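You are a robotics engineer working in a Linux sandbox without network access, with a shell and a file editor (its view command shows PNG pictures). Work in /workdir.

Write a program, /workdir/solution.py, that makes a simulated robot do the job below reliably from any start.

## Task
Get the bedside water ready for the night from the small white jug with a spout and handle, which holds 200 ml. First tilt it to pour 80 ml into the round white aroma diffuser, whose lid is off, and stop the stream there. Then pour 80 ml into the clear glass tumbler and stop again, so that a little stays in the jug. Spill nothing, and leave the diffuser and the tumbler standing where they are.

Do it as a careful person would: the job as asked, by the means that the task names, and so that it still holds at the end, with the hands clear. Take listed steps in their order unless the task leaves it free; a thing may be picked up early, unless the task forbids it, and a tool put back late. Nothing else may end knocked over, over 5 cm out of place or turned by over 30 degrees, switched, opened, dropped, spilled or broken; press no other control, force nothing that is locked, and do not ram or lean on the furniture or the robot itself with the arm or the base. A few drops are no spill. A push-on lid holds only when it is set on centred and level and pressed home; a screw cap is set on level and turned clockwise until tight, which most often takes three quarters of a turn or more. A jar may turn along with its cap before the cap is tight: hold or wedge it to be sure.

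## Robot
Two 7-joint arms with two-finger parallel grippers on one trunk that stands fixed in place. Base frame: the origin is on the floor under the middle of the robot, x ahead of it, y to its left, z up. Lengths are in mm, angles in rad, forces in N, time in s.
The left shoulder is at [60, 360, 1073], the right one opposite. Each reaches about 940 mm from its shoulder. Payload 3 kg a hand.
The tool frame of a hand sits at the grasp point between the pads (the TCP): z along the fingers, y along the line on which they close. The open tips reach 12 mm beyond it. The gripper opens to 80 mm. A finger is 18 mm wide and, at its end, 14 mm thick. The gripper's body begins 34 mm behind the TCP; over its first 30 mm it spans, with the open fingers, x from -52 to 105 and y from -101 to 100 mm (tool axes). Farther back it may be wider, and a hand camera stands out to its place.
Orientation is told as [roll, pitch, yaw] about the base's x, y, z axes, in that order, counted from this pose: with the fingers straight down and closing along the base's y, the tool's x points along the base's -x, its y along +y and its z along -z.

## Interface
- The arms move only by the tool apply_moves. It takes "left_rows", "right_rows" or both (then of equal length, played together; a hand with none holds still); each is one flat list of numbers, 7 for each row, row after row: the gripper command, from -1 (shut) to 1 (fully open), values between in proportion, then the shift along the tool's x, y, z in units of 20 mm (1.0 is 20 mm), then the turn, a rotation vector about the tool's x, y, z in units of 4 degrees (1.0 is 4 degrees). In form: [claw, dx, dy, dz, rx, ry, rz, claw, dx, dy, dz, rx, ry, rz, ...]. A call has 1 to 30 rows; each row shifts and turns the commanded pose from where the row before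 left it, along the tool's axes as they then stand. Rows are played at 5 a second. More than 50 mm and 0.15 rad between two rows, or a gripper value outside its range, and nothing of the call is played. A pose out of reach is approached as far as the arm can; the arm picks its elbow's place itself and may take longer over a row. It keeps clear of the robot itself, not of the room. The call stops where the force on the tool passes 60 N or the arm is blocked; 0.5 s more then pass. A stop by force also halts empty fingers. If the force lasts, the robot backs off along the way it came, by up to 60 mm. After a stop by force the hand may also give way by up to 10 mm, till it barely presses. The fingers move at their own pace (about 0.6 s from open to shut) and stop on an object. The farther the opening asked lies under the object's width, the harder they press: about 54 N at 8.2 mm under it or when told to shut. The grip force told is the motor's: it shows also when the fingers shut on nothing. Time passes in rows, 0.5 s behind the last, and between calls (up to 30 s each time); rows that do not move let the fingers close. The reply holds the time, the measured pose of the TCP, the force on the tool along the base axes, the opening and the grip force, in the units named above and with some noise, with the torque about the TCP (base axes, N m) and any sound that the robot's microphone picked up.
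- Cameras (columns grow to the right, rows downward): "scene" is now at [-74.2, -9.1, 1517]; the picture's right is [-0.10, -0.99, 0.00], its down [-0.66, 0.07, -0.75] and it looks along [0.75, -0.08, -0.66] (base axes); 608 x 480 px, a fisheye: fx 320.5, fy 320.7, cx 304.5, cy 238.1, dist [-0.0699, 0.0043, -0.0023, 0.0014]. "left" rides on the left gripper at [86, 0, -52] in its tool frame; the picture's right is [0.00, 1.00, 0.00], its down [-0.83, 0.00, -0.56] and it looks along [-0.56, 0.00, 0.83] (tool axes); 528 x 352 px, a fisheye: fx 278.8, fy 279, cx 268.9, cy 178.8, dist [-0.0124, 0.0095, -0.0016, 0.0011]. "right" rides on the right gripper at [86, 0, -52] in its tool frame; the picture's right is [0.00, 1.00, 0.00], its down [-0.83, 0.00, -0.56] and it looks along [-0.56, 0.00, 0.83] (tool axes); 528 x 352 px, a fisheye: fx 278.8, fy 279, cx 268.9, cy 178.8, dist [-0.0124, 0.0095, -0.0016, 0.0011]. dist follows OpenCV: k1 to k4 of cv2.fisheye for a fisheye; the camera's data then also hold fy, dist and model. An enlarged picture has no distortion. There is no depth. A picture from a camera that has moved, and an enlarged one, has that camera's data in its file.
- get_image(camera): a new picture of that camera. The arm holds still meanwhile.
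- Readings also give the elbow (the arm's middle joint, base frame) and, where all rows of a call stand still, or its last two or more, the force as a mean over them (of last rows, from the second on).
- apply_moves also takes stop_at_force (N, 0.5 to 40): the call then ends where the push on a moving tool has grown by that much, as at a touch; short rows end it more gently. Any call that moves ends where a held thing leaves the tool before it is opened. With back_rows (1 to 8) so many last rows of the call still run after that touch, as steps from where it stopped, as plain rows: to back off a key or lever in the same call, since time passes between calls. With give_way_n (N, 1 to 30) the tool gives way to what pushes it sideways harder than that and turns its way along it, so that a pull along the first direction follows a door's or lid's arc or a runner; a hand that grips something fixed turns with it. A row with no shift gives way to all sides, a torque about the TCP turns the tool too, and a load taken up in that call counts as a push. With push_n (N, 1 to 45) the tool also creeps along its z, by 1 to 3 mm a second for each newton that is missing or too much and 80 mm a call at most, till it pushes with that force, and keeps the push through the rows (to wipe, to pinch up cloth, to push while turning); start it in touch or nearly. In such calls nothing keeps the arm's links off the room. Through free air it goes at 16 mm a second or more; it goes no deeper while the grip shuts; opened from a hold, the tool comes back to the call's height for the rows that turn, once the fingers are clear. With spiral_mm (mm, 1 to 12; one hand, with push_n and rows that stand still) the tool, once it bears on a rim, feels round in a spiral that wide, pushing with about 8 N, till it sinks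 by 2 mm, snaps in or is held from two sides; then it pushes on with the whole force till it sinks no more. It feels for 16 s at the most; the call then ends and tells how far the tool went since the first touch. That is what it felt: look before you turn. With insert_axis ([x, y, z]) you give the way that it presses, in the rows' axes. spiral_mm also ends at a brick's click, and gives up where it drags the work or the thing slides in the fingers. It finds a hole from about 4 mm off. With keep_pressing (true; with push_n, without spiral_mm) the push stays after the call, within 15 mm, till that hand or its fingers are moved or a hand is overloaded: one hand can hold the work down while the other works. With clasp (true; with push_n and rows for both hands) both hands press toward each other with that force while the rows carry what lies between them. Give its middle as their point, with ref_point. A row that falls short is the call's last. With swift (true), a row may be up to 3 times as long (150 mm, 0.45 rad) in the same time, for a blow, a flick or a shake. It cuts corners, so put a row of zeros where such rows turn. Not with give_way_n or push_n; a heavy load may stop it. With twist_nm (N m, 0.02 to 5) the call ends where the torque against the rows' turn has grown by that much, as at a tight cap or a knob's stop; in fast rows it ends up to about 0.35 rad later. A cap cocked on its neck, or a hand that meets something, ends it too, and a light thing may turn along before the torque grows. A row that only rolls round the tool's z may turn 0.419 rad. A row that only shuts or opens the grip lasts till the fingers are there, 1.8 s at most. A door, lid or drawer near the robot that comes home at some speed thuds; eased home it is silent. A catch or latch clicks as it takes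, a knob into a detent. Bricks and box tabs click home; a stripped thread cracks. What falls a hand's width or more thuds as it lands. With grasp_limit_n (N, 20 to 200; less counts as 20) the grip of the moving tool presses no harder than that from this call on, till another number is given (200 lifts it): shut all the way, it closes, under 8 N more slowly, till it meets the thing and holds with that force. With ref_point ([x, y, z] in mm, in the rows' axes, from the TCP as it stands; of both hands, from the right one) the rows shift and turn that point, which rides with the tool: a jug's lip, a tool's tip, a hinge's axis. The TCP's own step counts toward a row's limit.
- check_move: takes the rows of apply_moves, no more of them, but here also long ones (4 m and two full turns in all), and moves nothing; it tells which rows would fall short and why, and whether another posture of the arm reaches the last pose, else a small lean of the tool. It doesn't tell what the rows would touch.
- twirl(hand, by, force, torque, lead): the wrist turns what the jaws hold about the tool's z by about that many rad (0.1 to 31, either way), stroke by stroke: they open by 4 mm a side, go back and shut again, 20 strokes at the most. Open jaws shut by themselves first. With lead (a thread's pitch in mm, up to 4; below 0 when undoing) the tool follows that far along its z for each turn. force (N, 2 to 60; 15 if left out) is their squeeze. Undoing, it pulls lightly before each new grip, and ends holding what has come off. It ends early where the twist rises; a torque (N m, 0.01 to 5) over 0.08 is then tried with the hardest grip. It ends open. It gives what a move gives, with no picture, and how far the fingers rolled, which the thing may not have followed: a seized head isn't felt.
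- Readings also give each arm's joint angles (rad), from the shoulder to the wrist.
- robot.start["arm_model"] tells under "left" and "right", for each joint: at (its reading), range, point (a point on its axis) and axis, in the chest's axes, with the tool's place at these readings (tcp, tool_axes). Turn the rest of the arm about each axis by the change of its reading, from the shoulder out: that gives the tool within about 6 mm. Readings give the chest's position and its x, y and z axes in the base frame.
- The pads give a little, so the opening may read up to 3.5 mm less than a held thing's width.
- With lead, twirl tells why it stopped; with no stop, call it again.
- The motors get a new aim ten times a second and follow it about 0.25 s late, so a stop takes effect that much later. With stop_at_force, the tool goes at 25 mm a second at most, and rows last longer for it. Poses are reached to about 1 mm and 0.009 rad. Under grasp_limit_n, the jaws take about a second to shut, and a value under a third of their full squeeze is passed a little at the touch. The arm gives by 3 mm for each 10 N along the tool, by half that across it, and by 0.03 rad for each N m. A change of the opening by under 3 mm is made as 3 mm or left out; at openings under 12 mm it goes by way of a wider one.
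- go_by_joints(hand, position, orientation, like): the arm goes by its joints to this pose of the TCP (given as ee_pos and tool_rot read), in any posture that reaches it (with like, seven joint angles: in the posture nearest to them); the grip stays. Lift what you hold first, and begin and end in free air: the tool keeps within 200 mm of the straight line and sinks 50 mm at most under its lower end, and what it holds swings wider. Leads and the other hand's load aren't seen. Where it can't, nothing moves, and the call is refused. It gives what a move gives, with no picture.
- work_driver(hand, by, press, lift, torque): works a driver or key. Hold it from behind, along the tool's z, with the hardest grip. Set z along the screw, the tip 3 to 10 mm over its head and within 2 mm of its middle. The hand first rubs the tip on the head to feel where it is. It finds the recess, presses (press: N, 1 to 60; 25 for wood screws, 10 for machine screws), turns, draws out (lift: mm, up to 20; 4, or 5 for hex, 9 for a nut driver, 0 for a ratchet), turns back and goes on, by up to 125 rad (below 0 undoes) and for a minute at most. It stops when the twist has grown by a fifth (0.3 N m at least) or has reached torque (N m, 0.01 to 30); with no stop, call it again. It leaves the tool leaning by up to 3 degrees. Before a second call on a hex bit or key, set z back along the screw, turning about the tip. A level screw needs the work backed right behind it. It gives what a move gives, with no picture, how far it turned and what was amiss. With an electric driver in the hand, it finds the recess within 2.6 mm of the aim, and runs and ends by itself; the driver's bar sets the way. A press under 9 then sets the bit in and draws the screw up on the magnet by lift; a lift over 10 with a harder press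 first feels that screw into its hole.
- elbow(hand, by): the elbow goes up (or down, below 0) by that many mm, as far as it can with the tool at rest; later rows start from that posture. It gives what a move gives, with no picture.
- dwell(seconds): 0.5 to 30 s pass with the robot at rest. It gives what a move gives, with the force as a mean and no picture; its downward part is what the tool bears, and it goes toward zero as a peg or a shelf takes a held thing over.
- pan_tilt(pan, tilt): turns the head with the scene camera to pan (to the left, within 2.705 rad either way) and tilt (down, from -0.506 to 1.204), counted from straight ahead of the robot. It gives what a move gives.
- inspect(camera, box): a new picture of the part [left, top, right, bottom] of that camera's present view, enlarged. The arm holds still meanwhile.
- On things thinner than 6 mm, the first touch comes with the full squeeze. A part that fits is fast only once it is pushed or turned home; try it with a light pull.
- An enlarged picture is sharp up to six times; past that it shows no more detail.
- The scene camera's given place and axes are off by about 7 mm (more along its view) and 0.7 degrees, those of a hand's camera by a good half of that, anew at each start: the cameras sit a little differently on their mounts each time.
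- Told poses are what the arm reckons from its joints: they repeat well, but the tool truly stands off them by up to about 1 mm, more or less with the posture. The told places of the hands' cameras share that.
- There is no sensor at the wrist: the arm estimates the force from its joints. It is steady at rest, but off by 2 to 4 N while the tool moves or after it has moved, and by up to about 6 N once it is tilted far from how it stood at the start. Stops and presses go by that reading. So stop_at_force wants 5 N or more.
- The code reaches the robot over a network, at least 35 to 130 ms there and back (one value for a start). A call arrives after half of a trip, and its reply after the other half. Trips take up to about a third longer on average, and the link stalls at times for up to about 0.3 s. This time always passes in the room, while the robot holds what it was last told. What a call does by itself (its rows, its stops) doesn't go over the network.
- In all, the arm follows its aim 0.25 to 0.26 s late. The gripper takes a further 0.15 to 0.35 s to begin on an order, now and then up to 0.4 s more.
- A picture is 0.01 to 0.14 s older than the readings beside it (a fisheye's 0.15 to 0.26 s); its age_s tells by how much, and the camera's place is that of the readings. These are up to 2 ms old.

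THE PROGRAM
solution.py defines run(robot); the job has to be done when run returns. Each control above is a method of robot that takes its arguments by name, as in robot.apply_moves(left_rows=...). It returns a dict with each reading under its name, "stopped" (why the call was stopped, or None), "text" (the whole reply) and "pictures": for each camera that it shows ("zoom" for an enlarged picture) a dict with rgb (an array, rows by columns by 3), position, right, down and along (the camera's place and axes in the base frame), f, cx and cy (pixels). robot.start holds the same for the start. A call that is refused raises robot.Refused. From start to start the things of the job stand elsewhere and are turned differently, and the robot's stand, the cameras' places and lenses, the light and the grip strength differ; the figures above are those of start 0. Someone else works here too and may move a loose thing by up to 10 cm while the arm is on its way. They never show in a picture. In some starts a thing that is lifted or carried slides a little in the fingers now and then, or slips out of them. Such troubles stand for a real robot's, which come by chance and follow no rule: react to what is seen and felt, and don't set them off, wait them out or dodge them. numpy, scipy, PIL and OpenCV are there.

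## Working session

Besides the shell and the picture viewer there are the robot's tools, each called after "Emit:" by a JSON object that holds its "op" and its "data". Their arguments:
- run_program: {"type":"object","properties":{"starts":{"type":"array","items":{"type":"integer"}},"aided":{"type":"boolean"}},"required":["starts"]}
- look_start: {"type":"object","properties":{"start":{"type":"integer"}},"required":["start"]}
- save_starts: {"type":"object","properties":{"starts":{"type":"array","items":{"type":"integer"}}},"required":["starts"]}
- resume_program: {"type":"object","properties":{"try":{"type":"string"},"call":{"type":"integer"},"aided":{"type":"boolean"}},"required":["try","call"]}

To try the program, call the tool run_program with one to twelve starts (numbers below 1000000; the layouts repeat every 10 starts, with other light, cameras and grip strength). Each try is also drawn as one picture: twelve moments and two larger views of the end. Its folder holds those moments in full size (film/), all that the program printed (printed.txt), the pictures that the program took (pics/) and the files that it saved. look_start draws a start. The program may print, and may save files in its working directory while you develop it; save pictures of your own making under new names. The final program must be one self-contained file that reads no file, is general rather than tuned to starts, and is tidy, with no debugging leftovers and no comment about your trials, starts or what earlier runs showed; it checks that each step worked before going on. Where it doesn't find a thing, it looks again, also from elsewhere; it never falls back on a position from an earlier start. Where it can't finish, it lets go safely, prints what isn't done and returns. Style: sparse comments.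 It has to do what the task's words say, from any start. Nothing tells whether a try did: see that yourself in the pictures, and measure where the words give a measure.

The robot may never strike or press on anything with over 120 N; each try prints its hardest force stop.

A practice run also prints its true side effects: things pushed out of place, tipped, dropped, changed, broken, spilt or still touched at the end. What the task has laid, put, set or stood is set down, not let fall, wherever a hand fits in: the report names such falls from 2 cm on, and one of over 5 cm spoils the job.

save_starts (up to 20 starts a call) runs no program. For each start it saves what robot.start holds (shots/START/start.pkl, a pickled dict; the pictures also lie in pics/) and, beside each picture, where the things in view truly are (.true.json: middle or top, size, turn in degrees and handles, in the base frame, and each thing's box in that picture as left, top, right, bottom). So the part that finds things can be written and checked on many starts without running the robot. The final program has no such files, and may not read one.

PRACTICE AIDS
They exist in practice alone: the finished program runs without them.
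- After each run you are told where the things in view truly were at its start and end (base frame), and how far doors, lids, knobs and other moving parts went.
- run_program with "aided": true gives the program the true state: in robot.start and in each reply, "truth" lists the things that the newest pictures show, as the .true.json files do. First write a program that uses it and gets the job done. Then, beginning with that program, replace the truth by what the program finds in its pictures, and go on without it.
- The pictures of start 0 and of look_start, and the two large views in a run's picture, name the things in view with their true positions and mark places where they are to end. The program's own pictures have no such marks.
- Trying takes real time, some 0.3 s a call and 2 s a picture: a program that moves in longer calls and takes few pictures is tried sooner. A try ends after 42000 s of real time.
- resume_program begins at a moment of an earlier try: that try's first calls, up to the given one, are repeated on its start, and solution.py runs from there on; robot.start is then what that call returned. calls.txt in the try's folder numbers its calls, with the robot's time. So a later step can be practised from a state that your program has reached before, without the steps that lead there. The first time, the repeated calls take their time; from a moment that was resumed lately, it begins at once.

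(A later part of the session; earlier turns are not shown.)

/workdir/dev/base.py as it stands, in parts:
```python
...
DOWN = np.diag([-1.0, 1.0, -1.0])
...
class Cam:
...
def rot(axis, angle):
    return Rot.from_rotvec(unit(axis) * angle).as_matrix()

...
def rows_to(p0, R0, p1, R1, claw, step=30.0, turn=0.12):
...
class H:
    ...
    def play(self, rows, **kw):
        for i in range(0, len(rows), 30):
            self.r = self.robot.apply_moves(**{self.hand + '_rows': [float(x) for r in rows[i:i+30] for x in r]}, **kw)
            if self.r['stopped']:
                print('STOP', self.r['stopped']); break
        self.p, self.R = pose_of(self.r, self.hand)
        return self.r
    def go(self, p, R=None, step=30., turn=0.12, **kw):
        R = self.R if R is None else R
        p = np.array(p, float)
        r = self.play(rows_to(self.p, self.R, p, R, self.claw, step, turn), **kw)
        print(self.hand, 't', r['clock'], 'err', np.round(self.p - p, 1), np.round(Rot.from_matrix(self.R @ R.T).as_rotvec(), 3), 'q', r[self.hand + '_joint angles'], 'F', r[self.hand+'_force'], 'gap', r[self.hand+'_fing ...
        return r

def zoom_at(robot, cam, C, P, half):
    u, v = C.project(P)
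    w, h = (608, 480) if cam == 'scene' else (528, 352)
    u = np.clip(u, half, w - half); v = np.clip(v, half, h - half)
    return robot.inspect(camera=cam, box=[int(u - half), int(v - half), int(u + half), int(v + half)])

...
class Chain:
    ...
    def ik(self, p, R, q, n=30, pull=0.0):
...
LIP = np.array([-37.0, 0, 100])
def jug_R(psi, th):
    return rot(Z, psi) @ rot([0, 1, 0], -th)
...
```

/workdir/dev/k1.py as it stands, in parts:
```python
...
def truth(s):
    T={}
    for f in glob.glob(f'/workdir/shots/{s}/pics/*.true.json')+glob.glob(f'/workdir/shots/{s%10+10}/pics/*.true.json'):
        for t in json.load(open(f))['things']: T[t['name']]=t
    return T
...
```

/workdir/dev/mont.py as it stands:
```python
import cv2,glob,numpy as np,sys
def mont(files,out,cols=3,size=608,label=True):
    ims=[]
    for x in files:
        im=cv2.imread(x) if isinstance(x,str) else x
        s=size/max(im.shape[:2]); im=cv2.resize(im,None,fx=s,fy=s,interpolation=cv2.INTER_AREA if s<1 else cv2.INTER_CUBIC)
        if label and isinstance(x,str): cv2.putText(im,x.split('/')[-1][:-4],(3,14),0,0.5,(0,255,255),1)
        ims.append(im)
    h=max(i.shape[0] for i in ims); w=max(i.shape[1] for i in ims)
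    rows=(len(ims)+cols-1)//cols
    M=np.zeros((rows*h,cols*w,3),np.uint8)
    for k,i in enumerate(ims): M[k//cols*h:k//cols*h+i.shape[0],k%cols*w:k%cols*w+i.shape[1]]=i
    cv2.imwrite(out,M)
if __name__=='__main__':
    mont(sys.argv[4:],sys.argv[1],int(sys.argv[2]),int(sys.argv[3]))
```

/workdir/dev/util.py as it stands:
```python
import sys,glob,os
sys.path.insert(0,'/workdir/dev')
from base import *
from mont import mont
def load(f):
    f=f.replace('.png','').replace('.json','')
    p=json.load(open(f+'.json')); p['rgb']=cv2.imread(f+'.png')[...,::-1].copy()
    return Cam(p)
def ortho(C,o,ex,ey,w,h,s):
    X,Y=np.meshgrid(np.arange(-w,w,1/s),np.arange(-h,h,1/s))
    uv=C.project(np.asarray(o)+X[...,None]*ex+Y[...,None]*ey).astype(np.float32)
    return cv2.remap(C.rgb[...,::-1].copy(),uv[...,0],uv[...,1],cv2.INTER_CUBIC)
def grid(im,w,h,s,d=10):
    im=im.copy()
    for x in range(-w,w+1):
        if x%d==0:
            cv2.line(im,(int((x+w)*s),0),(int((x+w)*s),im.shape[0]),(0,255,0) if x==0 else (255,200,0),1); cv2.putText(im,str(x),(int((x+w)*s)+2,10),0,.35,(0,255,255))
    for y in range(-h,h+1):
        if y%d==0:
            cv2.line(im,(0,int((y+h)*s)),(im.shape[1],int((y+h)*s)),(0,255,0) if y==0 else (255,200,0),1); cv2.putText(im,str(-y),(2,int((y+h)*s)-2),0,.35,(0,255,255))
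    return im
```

```bash
cd /workdir; cat >> dev/base.py <<'E'

def grasp2(kind, lean):
    """camera on the spout's side, tool leaning toward the handle"""
    R = rot([0, 1, 0], lean) @ DOWN
    if kind == 'neck':
        return np.array([0, 0, 86.]) - 3 * R[:, 2], R
    return np.array([66., 0, 77]), R
E
cat > dev/k2.py <<'E'
from k1 import *
for s in [0,1,8]:
    T=truth(s); st=pickle.load(open(f'/workdir/shots/{s}/start.pkl','rb'))
    ty=np.radians(T['desk fan']['yaw'])
    j=T['milk jug']; ja=np.radians(j['yaw']); ax=np.r_[np.array(j['centre'][:2])-20*np.array([np.cos(ja),np.sin(ja)]),j['foot_top_z'][0]]
    ch=Chain(st,'right')
    for kind,lean in [('neck',30),('handle',30),('handle',45)]:
      gp,gR=grasp2(kind,np.radians(lean))
      for ha in [135,160,180,200,225]:
            Rj=jug_R(ty+np.radians(ha),0)
            q,e=ch.ik(ax+Rj@gp,Rj@gR,ch.at,n=60,pull=.3)
            print(s,kind,lean,'grasp',ha,q,round(e))
      for name in ['aroma diffuser','tumbler']:
        m=np.r_[T[name]['centre'][:2],T[name]['foot_top_z'][1]]
        for ta in ([-20,0,20] if name!='tumbler' else [-45,0,45,90]):
            psi=ty+np.radians(ta)+np.pi
            out=[]
            q=ch.at.copy(); 
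            for th in np.radians([0,15,30,45,60,75,90]):
                Rj=jug_R(psi,th); o=m+[0,0,20+80*max(0,1-th/0.8)]-Rj@LIP
                q,e=ch.ik(o+Rj@gp,Rj@gR,q,pull=.3); out.append((q,e))
            print(s,kind,lean,name[:5],ta,out[0][0],out[-1][0],np.round([e for _,e in out]))
E
cd dev; python3 k2.py
```

```text
0 neck 30 grasp 135 [ 0.39  0.94  0.07  2.17 -2.51  0.53 -0.13] 0
0 neck 30 grasp 160 [-0.46  1.54  0.77  2.41  0.38 -0.58  2.01] 336
0 neck 30 grasp 180 [-0.46  1.46  0.68  2.39  0.25 -0.58  1.82] 189
0 neck 30 grasp 200 [-0.43  1.34  0.58  2.37  0.09 -0.58  1.7 ] 40
0 neck 30 grasp 225 [-0.45  1.24  0.55  2.35 -0.01 -0.31  1.44] 0
0 neck 30 aroma -20 [ 0.57  0.78 -0.23  1.98  2.47  0.18  0.79] [-0.14  1.67  1.48  0.64  1.68 -0.58  0.34] [  0.   0. 110. 444. 658. 770. 812.]
0 neck 30 aroma 0 [0.17 0.75 0.11 2.   2.08 0.17 0.62] [ 0.53  1.57 -0.45  0.59  0.09  1.98  2.08] [  0.   0.   0.  20.  66. 107. 202.]
0 neck 30 aroma 20 [0.14 0.74 0.07 2.04 1.56 0.34 0.78] [ 0.87  1.59 -0.86  0.94  0.3   1.71  2.08] [ 0.  0.  0.  0.  2. 42. 83.]
0 neck 30 tumbl -45 [ 0.84  0.65 -0.02  2.38 -2.07  0.45 -0.19] [ 0.48  1.04  0.05  1.76  0.49  1.32 -2.92] [0. 0. 0. 0. 0. 0. 0.]
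0 neck 30 tumbl 0 [ 1.45  0.76 -0.51  2.44  2.86  0.49  0.72] [ 0.34  1.62  1.41  0.53  1.98 -0.58  0.26] [  4.   0.   0.  68. 309. 630. 984.]
0 neck 30 tumbl 45 [0.41 0.66 0.19 2.36 2.14 0.36 0.08] [ 0.9   1.52  0.44  0.61  2.36 -0.58 -0.29] [  0.   0.   0.  31. 223. 467. 786.]
0 neck 30 tumbl 90 [0.39 0.69 0.15 2.29 1.03 0.5  0.39] [ 2.19  1.55 -0.85  2.13  0.52  0.68  1.91] [0. 0. 0. 0. 0. 0. 0.]
0 handle 30 grasp 135 [ 0.56  0.95  0.04  2.28 -2.51  0.61  0.05] 0
0 handle 30 grasp 160 [-0.62  1.64  0.71  2.6   0.24 -0.58  1.94] 427
0 handle 30 grasp 180 [-0.62  1.52  0.6   2.52  0.1  -0.58  1.76] 240
0 handle 30 grasp 200 [-0.58  1.37  0.5   2.46 -0.05 -0.58  1.65] 54
0 handle 30 grasp 225 [-0.64  1.26  0.6   2.36  0.27 -0.26  1.02] 0
0 handle 30 aroma -20 [ 0.7   0.74 -0.35  2.19  2.62  0.33  0.69] [-0.12  1.6   1.79  0.57  1.69 -0.58  0.17] [  0.   0.  19. 269. 648. 794. 972.]
0 handle 30 aroma 0 [0.08 0.7  0.11 2.15 2.25 0.25 0.37] [ 0.09  1.65  1.46  0.36  1.72 -0.58 -0.32] [  0.   0.  35. 263. 609. 845. 835.]
0 handle 30 aroma 20 [0.03 0.72 0.07 2.13 1.62 0.38 0.61] [ 1.01  1.47 -0.97  1.2   0.33  1.67  2.08] [ 0.  0.  0.  0.  0. 14. 50.]
0 handle 30 tumbl -45 [ 0.98  0.66 -0.01  2.45 -2.02  0.5  -0.06] [ 0.5   0.85  0.03  1.91  0.52  1.36 -2.91] [0. 0. 0. 0. 0. 0. 0.]
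0 handle 30 tumbl 0 [ 1.21  0.67 -0.32  2.59  2.86  0.61  0.39] [ 1.68  1.56 -1.13  1.66  0.96  1.98  2.08] [ 69.   0.   0.  56.  85. 102. 116.]
0 handle 30 tumbl 45 [ 0.24  0.67  0.19  2.43  2.09  0.4  -0.05] [ 0.96  1.33  0.15  0.87  2.61 -0.58 -0.33] [  0.   0.   0.   0. 174. 408. 719.]
0 handle 30 tumbl 90 [0.27 0.74 0.12 2.22 0.89 0.54 0.39] [ 2.24  1.45 -0.94  2.26  0.5   0.67  1.83] [0. 0. 0. 0. 0. 0. 0.]
0 handle 45 grasp 135 [ 0.85  1.   -0.07  2.33 -2.41  0.87  0.23] 0
0 handle 45 grasp 160 [-0.86  1.46  0.57  2.43  2.86  1.04 -1.1 ] 40
0 handle 45 grasp 180 [-0.16  1.05  0.26  2.39  2.75  0.9  -0.46] 0
0 handle 45 grasp 200 [ 0.04  1.    0.08  2.31  2.35  0.84 -0.24] 0
0 handle 45 grasp 225 [ 0.05  1.01  0.05  2.17  1.78  0.75 -0.07] 0
0 handle 45 aroma -20 [ 0.39  0.67 -0.15  2.31  2.86  0.64  0.17] [ 0.93  1.48 -1.13  1.2   0.92  1.88  2.08] [ 31.   0.   0.  30.  80. 117. 158.]
0 handle 45 aroma 0 [-0.02  0.69  0.1   2.25  2.39  0.59  0.13] [ 1.02  1.44 -1.08  1.3   0.71  1.68  2.08] [ 0.  0.  0.  0.  0. 42. 84.]
0 handle 45 aroma 20 [-0.08  0.74  0.07  2.14  1.8   0.65  0.35] [ 1.12  1.36 -1.01  1.48  0.52  1.4   2.08] [ 0.  0.  0.  0.  0.  0. 23.]
0 handle 45 tumbl -45 [ 1.11  0.69  0.02  2.47 -1.95  0.81  0.03] [ 0.49  0.71  0.09  2.11  0.46  1.03 -2.86] [0. 0. 0. 0. 0. 0. 0.]
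0 handle 45 tumbl 0 [-0.26  0.89  0.56  2.71  2.86  1.01 -0.66] [ 1.81  1.46 -1.15  1.9   1.08  1.73  2.08] [ 84.  78.   0.   0.  63.  89. 109.]
0 handle 45 tumbl 45 [ 0.15  0.7   0.14  2.48  1.98  0.71 -0.09] [ 0.85  1.2   0.16  1.24  2.63 -0.58 -0.26] [  0.   0.   0.   0.  17. 213. 464.]
0 handle 45 tumbl 90 [0.2  0.81 0.08 2.11 0.92 0.85 0.3 ] [ 2.1   1.23 -0.9   2.35  0.62  0.48  1.64] [0. 0. 0. 0. 0. 0. 0.]
1 neck 30 grasp 135 [ 0.09  1.7   1.04  1.96  0.69 -0.58  2.08] 474
1 neck 30 grasp 160 [ 0.19  1.51  0.81  1.94  0.69 -0.58  2.08] 241
1 neck 30 grasp 180 [ 0.15  1.44  0.73  1.99  0.55 -0.58  1.94] 123
1 neck 30 grasp 200 [ 0.11  1.37  0.66  2.04  0.39 -0.57  1.78] 0
1 neck 30 grasp 225 [ 0.08  1.28  0.58  2.04  0.18 -0.25  1.61] 0
1 neck 30 aroma -20 [ 0.1   1.05  0.65  1.96  0.96 -0.58  1.97] [ 0.14  1.73  1.78  0.58  1.56 -0.58  0.49] [  7.   0. 256. 446. 679. 746. 837.]
1 neck 30 aroma 0 [-0.04  1.01  0.67  2.03  0.82 -0.39  1.71] [ 0.67  1.58 -0.25  0.47  0.01  2.07  2.08] [  0.   0.  27.  86. 134. 228. 300.]
1 neck 30 aroma 20 [0.37 0.83 0.17 1.89 1.51 0.2  0.99] [ 0.75  1.73 -0.51  0.17  0.01  2.08  2.08] [  0.   0.   0.   8.  58. 115. 201.]
1 neck 30 tumbl -45 [-0.02  1.73  1.29  2.7   0.64 -0.58  2.08] [ 0.26  1.73  1.53  0.6   2.31 -0.58  0.95] [820. 599.   0.  92. 267. 522. 823.]
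1 neck 30 tumbl 0 [ 0.17  1.31  0.95  2.49  0.66 -0.58  2.08] [ 0.47  1.68  1.67  0.67  1.73 -0.58  0.55] [337.  54.   0. 163. 455. 758. 970.]
1 neck 30 tumbl 45 [ 0.09  1.06  0.73  2.48  0.29 -0.52  1.71] [ 1.9   1.6  -0.97  1.35  0.62  1.66  2.08] [ 0.  0.  0.  0. 14. 52. 83.]
1 neck 30 tumbl 90 [0.64 0.75 0.24 2.18 1.06 0.42 0.56] [ 2.25  1.53 -0.9   1.83  0.37  0.94  2.04] [0. 0. 0. 0. 0. 0. 0.]
1 handle 30 grasp 135 [ 0.02  1.73  1.06  2.17  0.57 -0.58  2.08] 552
1 handle 30 grasp 160 [ 0.04  1.62  0.87  2.18  0.54 -0.58  2.08] 369
1 handle 30 grasp 180 [-0.01  1.51  0.74  2.2   0.4  -0.58  1.94] 214
1 handle 30 grasp 200 [-0.05  1.41  0.64  2.19  0.25 -0.58  1.77] 51
1 handle 30 grasp 225 [-0.08  1.29  0.56  2.14  0.03 -0.27  1.6 ] 0
1 handle 30 aroma -20 [-0.11  1.14  0.81  2.2   0.78 -0.58  2.03] [ 0.05  1.64  1.95  0.72  1.62 -0.58  0.55] [127.   0. 103. 422. 684. 826. 979.]
1 handle 30 aroma 0 [-0.25  1.06  0.76  2.24  0.61 -0.53  1.78] [ 0.74  1.6  -0.58  0.41  0.29  2.22  2.08] [  0.   0.   0.  49.  93. 142. 265.]
1 handle 30 aroma 20 [0.29 0.79 0.16 2.01 1.69 0.24 0.72] [ 0.87  1.54 -0.62  0.57  0.1   2.01  2.08] [  0.   0.   0.   0.  22.  66. 152.]
1 handle 30 tumbl -45 [ 0.04  1.73  1.21  2.78  0.56 -0.58  2.08] [ 0.32  1.71  1.28  0.59  2.56 -0.58  0.95] [845. 725.   0.  49. 206. 422. 730.]
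1 handle 30 tumbl 0 [ 2.15  0.97 -0.67  2.38  2.86  0.42  1.26] [ 0.45  1.55  1.8   0.62  1.81 -0.58  0.58] [  10.    0.    0.   88.  349.  712. 1103.]
1 handle 30 tumbl 45 [-0.07  1.08  0.67  2.59  0.14 -0.56  1.68] [ 2.    1.51 -1.05  1.54  0.6   1.67  2.08] [ 0.  0.  0.  0.  0. 25. 55.]
1 handle 30 tumbl 90 [0.53 0.78 0.2  2.16 0.96 0.47 0.53] [ 2.32  1.44 -0.98  1.98  0.37  0.93  1.95] [0. 0. 0. 0. 0. 0. 0.]
1 handle 45 grasp 135 [-0.03  1.73  0.98  2.3   0.3  -0.58  2.08] 641
1 handle 45 grasp 160 [-0.14  1.73  0.83  2.3   0.15 -0.58  2.02] 460
1 handle 45 grasp 180 [-0.27  1.73  0.74  2.25 -0.03 -0.58  1.81] 278
1 handle 45 grasp 200 [ 0.56  1.03  0.08  2.08  2.63  0.72 -0.06] 0
1 handle 45 grasp 225 [0.49 1.06 0.07 1.97 1.99 0.68 0.12] 0
1 handle 45 aroma -20 [ 1.24  0.89 -0.57  2.13  2.86  0.5   0.67] [ 0.04  1.67  1.67  0.78  1.53 -0.58  0.52] [ 60.   0.   0. 124. 499. 616. 747.]
1 handle 45 aroma 0 [ 0.47  0.74 -0.02  2.12  2.63  0.53  0.21] [ 0.21  1.66  1.43  0.63  1.6  -0.58  0.19] [  0.   0.   0. 131. 497. 700. 676.]
1 handle 45 aroma 20 [0.22 0.78 0.13 2.04 1.99 0.53 0.36] [ 1.11  1.45 -0.94  1.    0.51  1.67  2.08] [ 0.  0.  0.  0.  0. 31. 83.]
1 handle 45 tumbl -45 [ 2.05  0.86 -0.52  2.34  2.86  0.47  0.21] [ 0.37  1.53  0.95  0.95  2.72 -0.58  0.98] [574.   0.   0.   0.  74. 243. 481.]
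1 handle 45 tumbl 0 [ 0.49  0.77  0.47  2.62  2.86  1.02 -0.36] [ 0.64  1.44  1.02  0.6   2.41 -0.58  0.42] [246.  27.   0.   0. 123. 405. 810.]
1 handle 45 tumbl 45 [ 0.5   0.72  0.2   2.41  2.28  0.67 -0.1 ] [ 1.07  1.35  0.4   0.67  2.53 -0.58 -0.25] [  0.   0.   0.   0. 112. 363. 714.]
1 handle 45 tumbl 90 [0.49 0.83 0.14 2.07 1.08 0.78 0.37] [ 2.27  1.29 -0.96  2.09  0.54  0.75  1.79] [0. 0. 0. 0. 0. 0. 0.]
8 neck 30 grasp 135 [ 0.11  1.64  0.94  1.9   0.71 -0.58  2.08] 379
8 neck 30 grasp 160 [ 0.15  1.49  0.75  1.93  0.63 -0.58  2.06] 185
8 neck 30 grasp 180 [ 0.09  1.44  0.69  1.99  0.47 -0.58  1.87] 73
8 neck 30 grasp 200 [ 0.06  1.36  0.63  2.03  0.32 -0.47  1.71] 0
8 neck 30 grasp 225 [ 0.17  1.23  0.58  1.86  1.2  -0.04  0.6 ] 0
8 neck 30 aroma -20 [ 0.32  1.06  0.46  1.71  1.21 -0.37  1.76] [ 0.58  1.57 -0.06  0.47  0.01  2.08  2.08] [  0.  68. 139. 192. 299. 377. 430.]
8 neck 30 aroma 0 [0.44 0.96 0.22 1.7  1.49 0.01 1.27] [ 0.76  1.56 -0.35  0.54  0.08  2.02  2.08] [  0.   0.  39. 105. 192. 272. 331.]
8 neck 30 aroma 20 [0.44 0.94 0.12 1.72 1.21 0.28 1.23] [ 0.8   1.73 -0.5   0.24  0.    2.04  2.08] [  0.   0.   0.  25.  88. 180. 228.]
8 neck 30 tumbl -45 [ 0.24  1.56  1.18  2.19  0.81 -0.58  2.08] [ 0.2   1.73  2.14  0.63  1.95 -0.58  0.89] [ 577.    0.   85.  298.  579.  867. 1073.]
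8 neck 30 tumbl 0 [ 0.28  1.23  0.82  2.2   0.7  -0.58  2.  ] [ 1.03  1.53 -0.17  0.64  0.18  1.99  2.08] [154.   0.  83. 136. 171. 210. 345.]
8 neck 30 tumbl 45 [ 0.15  1.07  0.76  2.16  0.79 -0.23  1.16] [ 1.58  1.65 -0.86  0.92  0.38  1.71  2.08] [  0.   0.   0.   0.  14.  57. 100.]
8 neck 30 tumbl 90 [0.67 0.89 0.15 1.89 0.78 0.59 0.74] [ 2.03  1.55 -0.89  1.64  0.19  0.86  2.05] [0. 0. 0. 0. 0. 0. 0.]
8 handle 30 grasp 135 [-0.01  1.73  1.    2.15  0.56 -0.58  2.08] 492
8 handle 30 grasp 160 [ 0.01  1.58  0.79  2.16  0.49 -0.58  2.08] 294
8 handle 30 grasp 180 [-0.06  1.5   0.69  2.17  0.33 -0.58  1.86] 147
8 handle 30 grasp 200 [-0.1   1.38  0.6   2.16  0.17 -0.54  1.71] 0
8 handle 30 grasp 225 [ 0.01  1.24  0.59  1.92  1.18 -0.04  0.47] 0
8 handle 30 aroma -20 [ 0.05  1.12  0.7   1.99  0.85 -0.58  1.93] [ 0.6   1.61 -0.33  0.26  0.28  2.29  2.08] [ 23.  17. 102. 151. 197. 329. 404.]
8 handle 30 aroma 0 [-0.08  1.05  0.67  2.03  0.71 -0.35  1.67] [ 0.84  1.43 -0.42  0.71  0.1   2.03  2.08] [  0.   0.   2.  60. 112. 238. 306.]
8 handle 30 aroma 20 [0.35 0.89 0.13 1.84 1.37 0.29 0.99] [ 0.87  1.57 -0.53  0.49 -0.01  1.99  2.08] [  0.   0.   0.   0.  38. 118. 190.]
8 handle 30 tumbl -45 [ 0.12  1.73  1.27  2.49  0.66 -0.58  2.08] [ 0.27  1.72  2.14  0.48  1.87 -0.58  1.01] [ 742.   35.   28.  185.  432.  767. 1019.]
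8 handle 30 tumbl 0 [ 0.14  1.3   0.86  2.42  0.58 -0.58  2.03] [ 0.56  1.71  1.76  0.52  1.77 -0.58  0.29] [256.   5.   0. 213. 568. 858. 907.]
8 handle 30 tumbl 45 [-0.05  1.1   0.77  2.28  0.65 -0.27  1.14] [ 1.74  1.53 -0.96  1.21  0.42  1.67  2.08] [ 0.  0.  0.  0.  0. 26. 64.]
8 handle 30 tumbl 90 [0.58 0.93 0.12 1.82 0.71 0.66 0.7 ] [ 2.1   1.46 -0.96  1.79  0.2   0.84  1.96] [0. 0. 0. 0. 0. 0. 0.]
8 handle 45 grasp 135 [-0.07  1.73  0.92  2.26  0.26 -0.58  2.08] 560
8 handle 45 grasp 160 [-0.22  1.73  0.78  2.24  0.06 -0.58  1.92] 355
8 handle 45 grasp 180 [-0.34  1.73  0.71  2.2  -0.09 -0.58  1.75] 202
8 handle 45 grasp 200 [-0.39  1.62  0.64  2.16 -0.26 -0.58  1.7 ] 2
8 handle 45 grasp 225 [0.44 1.1  0.06 1.9  1.77 0.69 0.19] 0
8 handle 45 aroma -20 [ 1.12  0.94 -0.48  1.93  2.86  0.45  0.66] [ 0.12  1.63  1.82  0.8   1.55 -0.58  0.45] [ 16.   0.   0. 268. 440. 664. 825.]
8 handle 45 aroma 0 [0.39 0.85 0.1  1.9  2.44 0.41 0.27] [ 0.73  1.59 -0.55  0.35  0.31  2.    2.08] [  0.   0.   0.   8.  68. 128. 253.]
8 handle 45 aroma 20 [0.27 0.9  0.12 1.84 1.77 0.52 0.55] [ 0.84  1.5  -0.52  0.55  0.09  1.78  2.08] [  0.   0.   0.   0.   0.  49. 145.]
8 handle 45 tumbl -45 [ 0.07  1.73  1.13  2.68  0.39 -0.58  2.08] [ 0.34  1.73  1.91  0.64  1.82 -0.58  0.93] [865. 767.   0.  38. 216. 496. 824.]
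8 handle 45 tumbl 0 [ 0.96  0.75  0.02  2.34  2.86  0.74 -0.03] [ 0.57  1.67  1.75  0.57  1.74 -0.58  0.24] [139.   0.   0.   0. 255. 661. 861.]
8 handle 45 tumbl 45 [0.44 0.83 0.25 2.14 1.94 0.54 0.14] [ 1.85  1.42 -0.99  1.5   0.6   1.4   2.08] [ 0.  0.  0.  0.  0.  0. 35.]
8 handle 45 tumbl 90 [0.52 1.01 0.1  1.7  0.85 0.94 0.55] [ 2.03  1.3  -0.91  1.89  0.35  0.67  1.79] [0. 0. 0. 0. 0. 0. 0.]
```

```bash
cd /workdir; cat >> dev/base.py <<'E'

def grasp3(kind, lean, side):
    """side=+1: camera on the handle's side, -1: on the spout's side"""
    R = rot([0, 1, 0], lean) @ np.diag([side, -side, -1.0])
    if kind == 'neck':
        return (np.array([0, 0, 86.]) - 3 * R[:, 2] if lean > 0.3 else np.array([0, 0, 80.])), R
    return np.array([66., 0, 77]), R
E
cat > dev/k3.py <<'E'
from k1 import *
def track(ch,poses):
    best=None
    for q7 in [-3,-1,1.2]:
      for q5 in [0]:
        q=ch.at.copy(); q[6]=q7; q[4]=q5
        qs=[];E=0
        for i,(p,R) in enumerate(poses):
            q,e=ch.ik(p,R,q,n=40 if i==0 else 10,pull=.3); qs.append(q); E=max(E,e)
        qs=np.array(qs); m=min((qs-ch.range[:,0]).min(),(ch.range[:,1]-qs).min())
        sc=m-E/100-max(0,np.abs(np.diff(qs,axis=0)).max()-0.6 if len(qs)>1 else 0)
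        if best is None or sc>best[0]: best=(sc,qs)
    return best
for hand in ['right','left']:
 for kind,lean,side in [('handle',20,1),('handle',35,1),('handle',35,-1),('neck',30,-1),('neck',10,1)]:
  print('==',hand,kind,lean,side)
  for s in [0,1,8]:
    T=truth(s); st=pickle.load(open(f'/workdir/shots/{s}/start.pkl','rb'))
    ty=np.radians(T['desk fan']['yaw'])
    j=T['milk jug']; ja=np.radians(j['yaw']); ax=np.r_[np.array(j['centre'][:2])-20*np.array([np.cos(ja),np.sin(ja)]),j['foot_top_z'][0]]
    ch=Chain(st,hand)
    gp,gR=grasp3(kind,np.radians(lean),side)
    o=[]
    for ha in [0,135,160,180,200,225]:
            Rj=jug_R(ty+np.radians(ha),0)
            o.append('%d:%.2f'%(ha,track(ch,[(ax+Rj@gp,Rj@gR)])[0]))
    o.append('|')
    for name in ['aroma diffuser','tumbler']:
        m=np.r_[T[name]['centre'][:2],T[name]['foot_top_z'][1]]
        for ta in ([-40,-20,0,20,180] if name!='tumbler' else [-90,-45,0,45,90]):
            psi=ty+np.radians(ta)+np.pi
            P=[]
            for th in np.radians([20,30,40,50,60,70,80] if name!='tumbler' else [40,50,60,70,80,90]):
                Rj=jug_R(psi,th); oo=m+[0,0,20+80*max(0,1-th/0.8)]-Rj@LIP
                P.append((oo+Rj@gp,Rj@gR))
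            o.append('%d:%.2f'%(ta,track(ch,P)[0]))
        o.append('|')
    print(s,' '.join(o))
E
cd dev; time python3 k3.py
```

```text
== right handle 20 1
0 0:0.59 135:-0.41 160:-1.48 180:-1.27 200:-0.23 225:0.26 | -40:0.44 -20:0.42 0:0.50 20:0.61 180:-0.49 | -90:0.75 -45:0.60 0:0.52 45:0.61 90:0.75 |
1 0:0.45 135:0.39 160:0.10 180:0.02 200:0.11 225:0.35 | -40:-0.12 -20:-0.32 0:-0.23 20:0.05 180:-1.36 | -90:0.79 -45:0.70 0:0.52 45:0.58 90:0.78 |
8 0:0.42 135:0.47 160:0.05 180:0.04 200:0.17 225:0.49 | -40:-0.85 -20:-0.98 0:-0.85 20:-0.52 180:-0.31 | -90:0.71 -45:0.41 0:-0.15 45:0.34 90:0.68 |
== right handle 35 1
0 0:0.50 135:-0.87 160:-3.47 180:-2.56 200:0.42 225:0.36 | -40:0.35 -20:0.32 0:0.55 20:0.76 180:0.01 | -90:0.62 -45:0.54 0:0.43 45:0.55 90:0.60 |
1 0:0.17 135:0.38 160:-0.94 180:-1.96 200:-0.79 225:0.30 | -40:0.53 -20:0.48 0:0.51 20:0.58 180:-0.04 | -90:0.50 -45:0.67 0:0.57 45:0.64 90:0.74 |
8 0:0.13 135:0.45 160:-1.54 180:-1.65 200:-0.07 225:0.63 | -40:-0.14 -20:-0.24 0:-0.14 20:0.10 180:-0.42 | -90:0.61 -45:0.63 0:0.47 45:0.60 90:0.80 |
== right handle 35 -1
0 0:0.57 135:-0.84 160:-3.37 180:-2.54 200:0.42 225:0.75 | -40:0.35 -20:0.32 0:0.34 20:0.22 180:0.09 | -90:0.58 -45:0.47 0:0.46 45:0.37 90:0.31 |
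1 0:0.17 135:0.69 160:-0.91 180:-1.95 200:-0.76 225:0.68 | -40:0.53 -20:0.48 0:0.36 20:0.21 180:-0.01 | -90:0.64 -45:0.68 0:0.59 45:0.37 90:0.18 |
8 0:0.13 135:0.12 160:-1.52 180:-1.84 200:0.00 225:0.65 | -40:-0.14 -20:-0.24 0:-0.14 20:-0.22 180:-0.39 | -90:0.82 -45:0.63 0:0.47 45:0.25 90:0.17 |
== right neck 30 -1
0 0:0.74 135:-0.60 160:-1.93 180:-1.89 200:0.38 225:0.77 | -40:0.38 -20:0.36 0:0.31 20:0.21 180:-0.25 | -90:0.54 -45:0.65 0:0.55 45:0.39 90:0.16 |
1 0:0.54 135:0.30 160:0.03 180:-0.31 200:0.00 225:0.67 | -40:-0.25 -20:-0.15 0:-0.38 20:-0.07 180:-0.40 | -90:0.50 -45:0.62 0:0.47 45:0.37 90:0.09 |
8 0:0.52 135:0.20 160:-0.16 180:-0.27 200:0.10 225:0.65 | -40:-0.71 -20:-0.74 0:-0.71 20:-0.76 180:0.12 | -90:0.61 -45:0.35 0:-0.17 45:0.18 90:0.03 |
== right neck 10 1
0 0:0.75 135:0.21 160:0.17 180:0.18 200:0.22 225:0.32 | -40:-0.36 -20:-0.47 0:-0.25 20:0.02 180:0.11 | -90:0.62 -45:0.45 0:0.33 45:0.45 90:0.61 |
1 0:0.63 135:0.57 160:0.54 180:0.50 200:0.51 225:0.59 | -40:-0.95 -20:-1.11 0:-1.04 20:-0.71 180:-0.38 | -90:0.59 -45:0.38 0:-0.17 45:0.17 90:0.49 |
8 0:0.61 135:0.53 160:0.54 180:0.52 200:0.55 225:0.63 | -40:-1.77 -20:-1.52 0:-1.77 20:-1.42 180:-0.61 | -90:0.43 -45:-0.69 0:-1.14 45:-0.91 90:0.38 |
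== left handle 20 1
0 0:0.45 135:0.48 160:0.43 180:0.25 200:-0.10 225:-0.29 | -40:-1.78 -20:-1.29 0:-0.85 20:-0.54 180:-0.50 | -90:0.25 -45:0.53 0:0.77 45:0.65 90:-1.90 |
1 0:0.67 135:0.46 160:0.55 180:0.46 200:0.32 225:0.35 | -40:-0.19 -20:0.26 0:0.53 20:0.37 180:0.65 | -90:0.39 -45:0.47 0:0.64 45:0.48 90:-4.82 |
8 0:0.63 135:0.34 160:0.53 180:0.41 200:0.23 225:0.35 | -40:-0.24 -20:0.22 0:0.51 20:0.35 180:0.61 | -90:0.46 -45:0.50 0:0.69 45:0.02 90:-4.08 |
== left handle 35 1
0 0:0.39 135:0.33 160:0.28 180:0.04 200:-0.91 225:-0.68 | -40:-1.11 -20:-0.76 0:-0.45 20:-0.80 180:-0.44 | -90:0.60 -45:0.72 0:0.70 45:0.24 90:-1.27 |
1 0:0.63 135:0.46 160:0.39 180:0.32 200:0.25 225:0.31 | -40:0.38 -20:0.55 0:0.39 20:0.22 180:0.61 | -90:0.29 -45:0.35 0:0.46 45:0.16 90:-1.94 |
8 0:0.60 135:0.38 160:0.34 180:0.22 200:0.22 225:0.29 | -40:0.35 -20:0.51 0:0.38 20:0.19 180:0.59 | -90:0.33 -45:0.39 0:0.50 45:-0.05 90:-1.32 |
== left handle 35 -1
0 0:0.39 135:0.55 160:0.46 180:0.32 200:-0.16 225:-0.72 | -40:-1.10 -20:-0.77 0:-0.44 20:-0.62 180:-0.38 | -90:0.54 -45:0.72 0:0.83 45:0.25 90:-3.01 |
1 0:0.63 135:0.17 160:0.69 180:0.65 200:0.59 225:0.49 | -40:0.38 -20:0.55 0:0.66 20:0.59 180:0.22 | -90:0.31 -45:0.35 0:0.45 45:-0.51 90:-5.29 |
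8 0:0.60 135:0.68 160:0.64 180:0.58 200:0.50 225:0.39 | -40:0.35 -20:0.53 0:0.64 20:0.55 180:0.22 | -90:0.35 -45:0.40 0:0.50 45:0.03 90:-5.27 |
== left neck 30 -1
0 0:0.47 135:0.52 160:0.49 180:0.44 200:0.36 225:0.20 | -40:-1.68 -20:-1.36 0:-0.86 20:-0.52 180:-0.69 | -90:0.24 -45:0.46 0:0.67 45:0.13 90:-4.08 |
1 0:0.70 135:0.20 160:0.71 180:0.70 200:0.69 225:0.65 | -40:-0.32 -20:0.09 0:0.44 20:0.55 180:0.14 | -90:0.54 -45:0.52 0:0.41 45:-0.53 90:-6.23 |
8 0:0.66 135:0.67 160:0.67 180:0.65 200:0.63 225:0.59 | -40:-0.43 -20:0.07 0:0.41 20:0.53 180:0.12 | -90:0.54 -45:0.58 0:0.46 45:0.02 90:-6.56 |
== left neck 10 1
0 0:0.48 135:0.50 160:0.48 180:0.42 200:0.26 225:0.21 | -40:-2.44 -20:-2.20 0:-1.49 20:-0.90 180:-1.08 | -90:-0.64 -45:0.04 0:0.49 45:0.64 90:-2.92 |
1 0:0.69 135:0.46 160:0.58 180:0.64 200:0.47 225:0.40 | -40:-1.06 -20:-0.54 0:0.12 20:0.41 180:0.39 | -90:0.46 -45:0.55 0:0.66 45:0.46 90:-4.27 |
8 0:0.65 135:0.53 160:0.61 180:0.50 200:0.43 225:0.41 | -40:-1.26 -20:-0.84 0:0.07 20:0.39 180:0.34 | -90:0.39 -45:0.48 0:0.61 45:0.57 90:-3.58 |
real	0m14.545s
user	0m14.703s
sys	0m0.044s
```

```bash
cd /workdir; cat >> dev/base.py <<'E'

def via(Hd, poses, step=25., turn=0.1, **kw):
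    rows = []; p, R = Hd.p, Hd.R
    for p1, R1 in poses:
        rows += rows_to(p, R, np.array(p1, float), R1, Hd.claw, step, turn); p, R = np.array(p1, float), R1
    r = Hd.play(rows, **kw)
    print(Hd.hand, 't', r['clock'], 'err', np.round(Hd.p - p, 1), np.round(Rot.from_matrix(Hd.R @ R.T).as_rotvec(), 3), 'q', r[Hd.hand + '_joint angles'], 'F', r[Hd.hand+'_force'], 'gap', r[Hd.hand+'_finger_gap'], r[Hd.hand+'_grip_force'])
    return r
def grip(Hd, c, n=3, **kw):
    Hd.claw = c
    r = Hd.play([[c, 0, 0, 0, 0, 0, 0]] * n, **kw)
    print('grip', r[Hd.hand + '_finger_gap'], r[Hd.hand + '_grip_force'], r[Hd.hand + '_force'], Hd.p)
def tr(r, name='milk jug'):
    for t in r.get('truth', []):
        if t['name'] == name: return t
E
cat > dev/e3.py <<'E'
def run(robot):
    s=robot.start
    T={t['name']:t for t in s['truth']}
    ty=np.radians(T['desk fan']['yaw'])
    j=T['milk jug']; ja=np.radians(j['yaw']); ax=np.r_[np.array(j['centre'][:2])-20*np.array([np.cos(ja),np.sin(ja)]),j['foot_top_z'][0]]
    u=np.array([np.cos(ty),np.sin(ty),0])
    r=robot.pan_tilt(pan=-0.15,tilt=0.95)
    Rh=H(robot,'right'); Lh=H(robot,'left')
    Lh.go([420,300,950])
    def head(P,half=50):
        r=robot.get_image(camera='scene'); C=Cam(r['pictures']['scene']); print(tr(r))
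        return zoom_at(robot,'scene',C,P,half)
    gp,gR=grasp3('neck',0,1)
    a0=ja%(2*np.pi)+2*np.pi if ja%(2*np.pi)<np.pi else ja%(2*np.pi)
    top=ax+gp
    via(Rh,[(top-60*u+[0,0,200],jug_R(a,0)@gR) for a in np.linspace(np.pi,a0,5)[1:]])
    Rg=jug_R(a0,0)@gR
    via(Rh,[(top-40*u+[0,0,80],Rg),(top+[0,0,20],Rg)])
    via(Rh,[(top,Rg)],step=8)
    robot.get_image(camera='right')
    grip(Rh,-1,5)
    robot.get_image(camera='right'); head(ax+[0,0,50])
    via(Rh,[(top+[0,0,8],Rg)],step=4)
    a1=ty+np.radians(228)
    via(Rh,[(top+[0,0,8],jug_R(a,0)@gR) for a in np.linspace(a0,a1,5)[1:]])
    robot.get_image(camera='right'); head(ax+[0,0,50])
    Rg=jug_R(a1,0)@gR
    via(Rh,[(top,Rg)],step=3)
    grip(Rh,1,4)
    via(Rh,[(top+[0,0,80],Rg)])
    head(ax+[0,0,50])
    gp,gR=grasp3('handle',np.radians(40),1)
    Rj=jug_R(a1,0); p=ax+Rj@gp; R=Rj@gR
    Rh.claw=0.2
    via(Rh,[(p-R[:,2]*70+[0,0,30],R),(p-R[:,2]*50,R)])
    robot.get_image(camera='right')
    via(Rh,[(p,R)],step=10)
    robot.get_image(camera='right')
    grip(Rh,-1,5)
    robot.get_image(camera='right'); head(ax+[0,0,50])
    via(Rh,[(p+[0,0,15],R)],step=5)
    robot.get_image(camera='right'); head(ax+[0,0,50])
    robot.dwell(seconds=10)
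    robot.get_image(camera='right'); head(ax+[0,0,50])
E
cat dev/base.py dev/e3.py > solution.py
```

```text
(no output)
```

Emit:
{"op": "run_program", "data": {"starts": [0], "aided": true}}

```text
start 0: the program ran to its end; ended at 48 s after 37 calls; force stops 0; side effects: milk jug is still touched; picture: runs/006_start0/film.png
truly, at the start (base frame, mm): milk jug middle [459.0, -158.0, 550.0], turned 40.0 degrees; aroma diffuser middle [634.0, -213.0, 576.0], turned -140.0 degrees; tumbler middle [390.0, -72.0, 546.0], turned 136.0 degrees; fan head middle [614.0, -18.0, 722.0], turned to -0.0 degrees (shut 0.0, open 25.0); fan rotor middle [626.0, -33.0, 722.0], turned to -0.0 degrees (shut 0.0, open 360.0); parcel scale tare button middle [596.0, -302.0, 524.0], slid to -0.0 (shut 0.0, open 3.0); desk fan plug middle [642.0, 169.0, 590.0], turned -50.0 degrees; fan high button middle [514.0, -2.0, 523.0], slid to -0.0 (shut 0.0, open 3.0); fan low button middle [509.0, 20.0, 523.0], slid to -0.0 (shut 0.0, open 3.0); parcel scale middle [615.0, -226.0, 516.0], turned -126.0 degrees; desk fan middle [563.0, 25.0, 589.0], turned 40.0 degrees; fan off button middle [508.0, 45.0, 523.0], slid to -0.0 (shut 0.0, open 3.0); desk fan cord middle [604.0, 147.0, 517.0]; jar candle middle [769.0, -198.0, 548.0], turned -140.0 degrees; diffuser lid middle [701.0, -9.0, 520.0], turned -140.0 degrees
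truly, at the end (base frame, mm): milk jug middle [444.0, -192.0, 561.0], turned -92.0 degrees; aroma diffuser middle [634.0, -213.0, 576.0], turned -140.0 degrees; tumbler middle [390.0, -72.0, 546.0], turned 136.0 degrees; aroma diffuser power button middle [601.0, -157.0, 576.0], slid to -0.0 (shut 0.0, open 3.0); parcel scale tare button middle [596.0, -302.0, 524.0], slid to -0.0 (shut 0.0, open 3.0); parcel scale middle [615.0, -226.0, 516.0], turned -126.0 degrees; top bedside drawer middle [509.0, -182.0, 383.0], slid to 41.3 (shut 0.0, open 292.0); coin middle [464.0, -206.0, 353.0], turned -33.0 degrees; coin middle [438.0, -177.0, 353.0], turned -116.0 degrees; fan high button middle [514.0, -2.0, 523.0], slid to -0.0 (shut 0.0, open 3.0); fan low button middle [509.0, 20.0, 523.0], slid to -0.0 (shut 0.0, open 3.0); fan off button middle [508.0, 45.0, 523.0], slid to -0.0 (shut 0.0, open 3.0); desk fan middle [563.0, 25.0, 589.0], turned 40.0 degrees; fan rotor middle [626.0, -33.0, 722.0], turned to -0.0 degrees (shut 0.0, open 360.0); fan head middle [614.0, -18.0, 722.0], turned to -0.0 degrees (shut 0.0, open 25.0); pendant light switch rocker middle [524.0, 409.0, 1243.0], turned to -7.0 degrees (shut -7.0, open 7.0)
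truly, parts that move: fan head turns from 0 (shut) to 25 (open) degrees: -0 at the start, -0 to -0 on the way, -0 at the end; fan rotor turns from 0 (shut) to 360 (open) degrees: -0 at the start, -0 to -0 on the way, -0 at the end; parcel scale tare button slides from 0 (shut) to 3 (open) mm: -0 at the start, -0 to -0 on the way, -0 at the end; fan high button slides from 0 (shut) to 3 (open) mm: -0 at the start, -0 to -0 on the way, -0 at the end; fan low button slides from 0 (shut) to 3 (open) mm: -0 at the start, -0 to -0 on the way, -0 at the end; fan off button slides from 0 (shut) to 3 (open) mm: -0 at the start, -0 to -0 on the way, -0 at the end; top bedside drawer slides from 0 (shut) to 292 (open) mm: 41.3 at the start, 41.3 to 41.3 on the way, 41.3 at the end; middle bedside drawer slides from 0 (shut) to 292 (open) mm: 0 at the start, 0 to 0 on the way, 0 at the end
rr [-0.3 -0.8  0. ] [ 0.001 -0.002 -0.002] q [-0.003, 0.979, 0.229, 2.157, -1.489, 0.188, -2.227] F [-0.8, 1.3, -0.7] gap 80.0 0.1
right t 16.4 err [-0.3  0.4 -0.7] [ 0.003 -0.    -0.002] q [0.016, 1.04, 0.209, 2.101, -1.524, 0.178, -2.192] F [-0.2, 0.8, 0.2] gap 80.0 0.1
grip 62.9 54.1 [-0.5, -0.3, 2.8] [ 443.9 -170.6  579.3]
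{'name': 'milk jug', 'centre': [459.0, -158.0, 550.0], 'size': [115.0, 75.0, 100.0], 'yaw': 40.0, 'tilt': 0, 'foot_top_z': [500.0, 600.0], 'handles': [[500.0, -124.0, 564.0]]}
right t 19.7 err [-0.4  0.1  1. ] [ 0.003 -0.    -0.002] q [0.009, 1.012, 0.218, 2.128, -1.504, 0.183, -2.208] F [0.2, 0.4, -3.6] gap 62.9 54.0
right t 25.1 err [ 0.1  0.6 -0.2] [-0.002  0.002  0.009] q [0.267, 0.986, -0.002, 2.157, -1.229, 0.0, -0.051] F [1.2, 0.0, -4.6] gap 62.9 53.5
{'name': 'milk jug', 'centre': [443.0, -189.0, 558.0], 'size': [115.0, 75.0, 100.0], 'yaw': -92.0, 'tilt': 0, 'foot_top_z': [508.0, 608.0], 'handles': [[441.0, -242.0, 572.0]]}
right t 26.4 err [ 0.6 -0.4 -0.6] [-0.002  0.002 -0.009] q [0.283, 1.011, -0.017, 2.138, -1.227, -0.016, -0.028] F [0.7, 0.6, -4.5] gap 62.9 53.6
grip 79.8 0.0 [0.6, 0.8, -0.6] [ 444.2 -171.3  579.4]
right t 29.2 err [-1.  -0.2 -0.4] [-0.002 -0.002  0.   ] q [0.127, 0.763, 0.134, 2.337, -1.133, 0.105, -0.18] F [1.0, 0.1, -0.9] gap 79.8 0.1
{'name': 'milk jug', 'centre': [443.0, -190.0, 550.0], 'size': [115.0, 75.0, 100.0], 'yaw': -93.0, 'tilt': 0, 'foot_top_z': [500.0, 600.0], 'handles': [[440.0, -243.0, 564.0]]}
right t 31.9 err [0.  0.8 0.1] [-0.     0.     0.002] q [-1.14, 1.389, 0.604, 2.304, -1.166, 0.143, -1.178] F [0.1, 0.9, -0.8] gap 47.9 0.1
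right t 33.5 err [0.3 0.2 0.4] [-0.     0.     0.002] q [-0.983, 1.471, 0.538, 2.192, -1.197, 0.045, -1.107] F [0.2, 1.0, -1.3] gap 47.9 0.0
grip 12.3 54.4 [0.5, 1.8, -1.1] [ 441.6 -236.6  577.3]
{'name': 'milk jug', 'centre': [443.0, -190.0, 550.0], 'size': [115.0, 75.0, 100.0], 'yaw': -92.0, 'tilt': 0, 'foot_top_z': [500.0, 600.0], 'handles': [[441.0, -243.0, 564.0]]}
right t 37.0 err [ 0.4 -0.5 -0.7] [-0.    -0.002 -0.006] q [-0.984, 1.431, 0.545, 2.229, -1.199, 0.033, -1.082] F [0.6, 1.2, -5.5] gap 12.3 54.1
{'name': 'milk jug', 'centre': [444.0, -192.0, 561.0], 'size': [115.0, 75.0, 100.0], 'yaw': -92.0, 'tilt': 3, 'foot_top_z': [508.0, 615.0], 'handles': [[442.0, -245.0, 578.0]]}
{'name': 'milk jug', 'centre': [444.0, -192.0, 561.0], 'size': [115.0, 75.0, 100.0], 'yaw': -92.0, 'tilt': 4, 'foot_top_z': [508.0, 615.0], 'handles': [[442.0, -245.0, 578.0]]}
```

```bash
cd /workdir; head -12 runs/006_start0/printed.txt; cat runs/006_start0/calls.txt | tr '\n' ';'; python3 dev/mont.py pics/z.png 4 480 $(ls runs/006_start0/pics/*.png | grep -v -e scene -e 000_)
```

```text
left t 3.9 err [-0.3  0.   0.1] [-0.002 -0.002 -0.002] q [0.318, -0.365, -0.168, 2.801, -0.089, 0.7, 0.229] F [0.4, -1.8, -0.1] gap 80.0
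right t 13.0 err [0.2 0.7 0.4] [-0.003  0.     0.003] q [-0.421, 0.347, 0.632, 2.707, -0.941, 0.255, -2.735] F [0.7, 0.6, -0.6] gap 80.0 0.1
right t 15.3 err [-0.3 -0.8  0. ] [ 0.001 -0.002 -0.002] q [-0.003, 0.979, 0.229, 2.157, -1.489, 0.188, -2.227] F [-0.8, 1.3, -0.7] gap 80.0 0.1
right t 16.4 err [-0.3  0.4 -0.7] [ 0.003 -0.    -0.002] q [0.016, 1.04, 0.209, 2.101, -1.524, 0.178, -2.192] F [-0.2, 0.8, 0.2] gap 80.0 0.1
grip 62.9 54.1 [-0.5, -0.3, 2.8] [ 443.9 -170.6  579.3]
{'name': 'milk jug', 'centre': [459.0, -158.0, 550.0], 'size': [115.0, 75.0, 100.0], 'yaw': 40.0, 'tilt': 0, 'foot_top_z': [500.0, 600.0], 'handles': [[500.0, -124.0, 564.0]]}
right t 19.7 err [-0.4  0.1  1. ] [ 0.003 -0.    -0.002] q [0.009, 1.012, 0.218, 2.128, -1.504, 0.183, -2.208] F [0.2, 0.4, -3.6] gap 62.9 54.0
right t 25.1 err [ 0.1  0.6 -0.2] [-0.002  0.002  0.009] q [0.267, 0.986, -0.002, 2.157, -1.229, 0.0, -0.051] F [1.2, 0.0, -4.6] gap 62.9 53.5
{'name': 'milk jug', 'centre': [443.0, -189.0, 558.0], 'size': [115.0, 75.0, 100.0], 'yaw': -92.0, 'tilt': 0, 'foot_top_z': [508.0, 608.0], 'handles': [[441.0, -242.0, 572.0]]}
right t 26.4 err [ 0.6 -0.4 -0.6] [-0.002  0.002 -0.009] q [0.283, 1.011, -0.017, 2.138, -1.227, -0.016, -0.028] F [0.7, 0.6, -4.5] gap 62.9 53.6
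grip 79.8 0.0 [0.6, 0.8, -0.6] [ 444.2 -171.3  579.4]
right t 29.2 err [-1.  -0.2 -0.4] [-0.002 -0.002  0.   ] q [0.127, 0.763, 0.134, 2.337, -1.133, 0.105, -0.18] F [1.0, 0.1, -0.9] gap 79.8 0.1
1 1.2 s pan_tilt;2 3.9 s apply_moves;3 10.5 s apply_moves;4 13.0 s apply_moves;5 15.3 s apply_moves;6 16.4 s apply_moves;7 16.5 s get_image;8 18.4 s apply_moves;9 18.4 s get_image;10 18.5 s get_image;11 18.6 s inspect;12 19.7 s apply_moves;13 25.1 s apply_moves;14 25.1 s get_image;15 25.1 s get_image;16 25.2 s inspect;17 26.4 s apply_moves;18 27.9 s apply_moves;19 29.2 s apply_moves;20 29.3 s get_image;21 29.4 s inspect;22 31.9 s apply_moves;23 31.9 s get_image;24 33.5 s apply_moves;25 33.5 s get_image;26 35.7 s apply_moves;27 35.7 s get_image;28 35.8 s get_image;29 35.8 s inspect;30 37.0 s apply_moves;31 37.0 s get_image;32 37.1 s get_image;33 37.2 s inspect;34 47.7 s dwell;35 47.8 s get_image;36 47.8 s get_image;37 47.9 s inspect;
```

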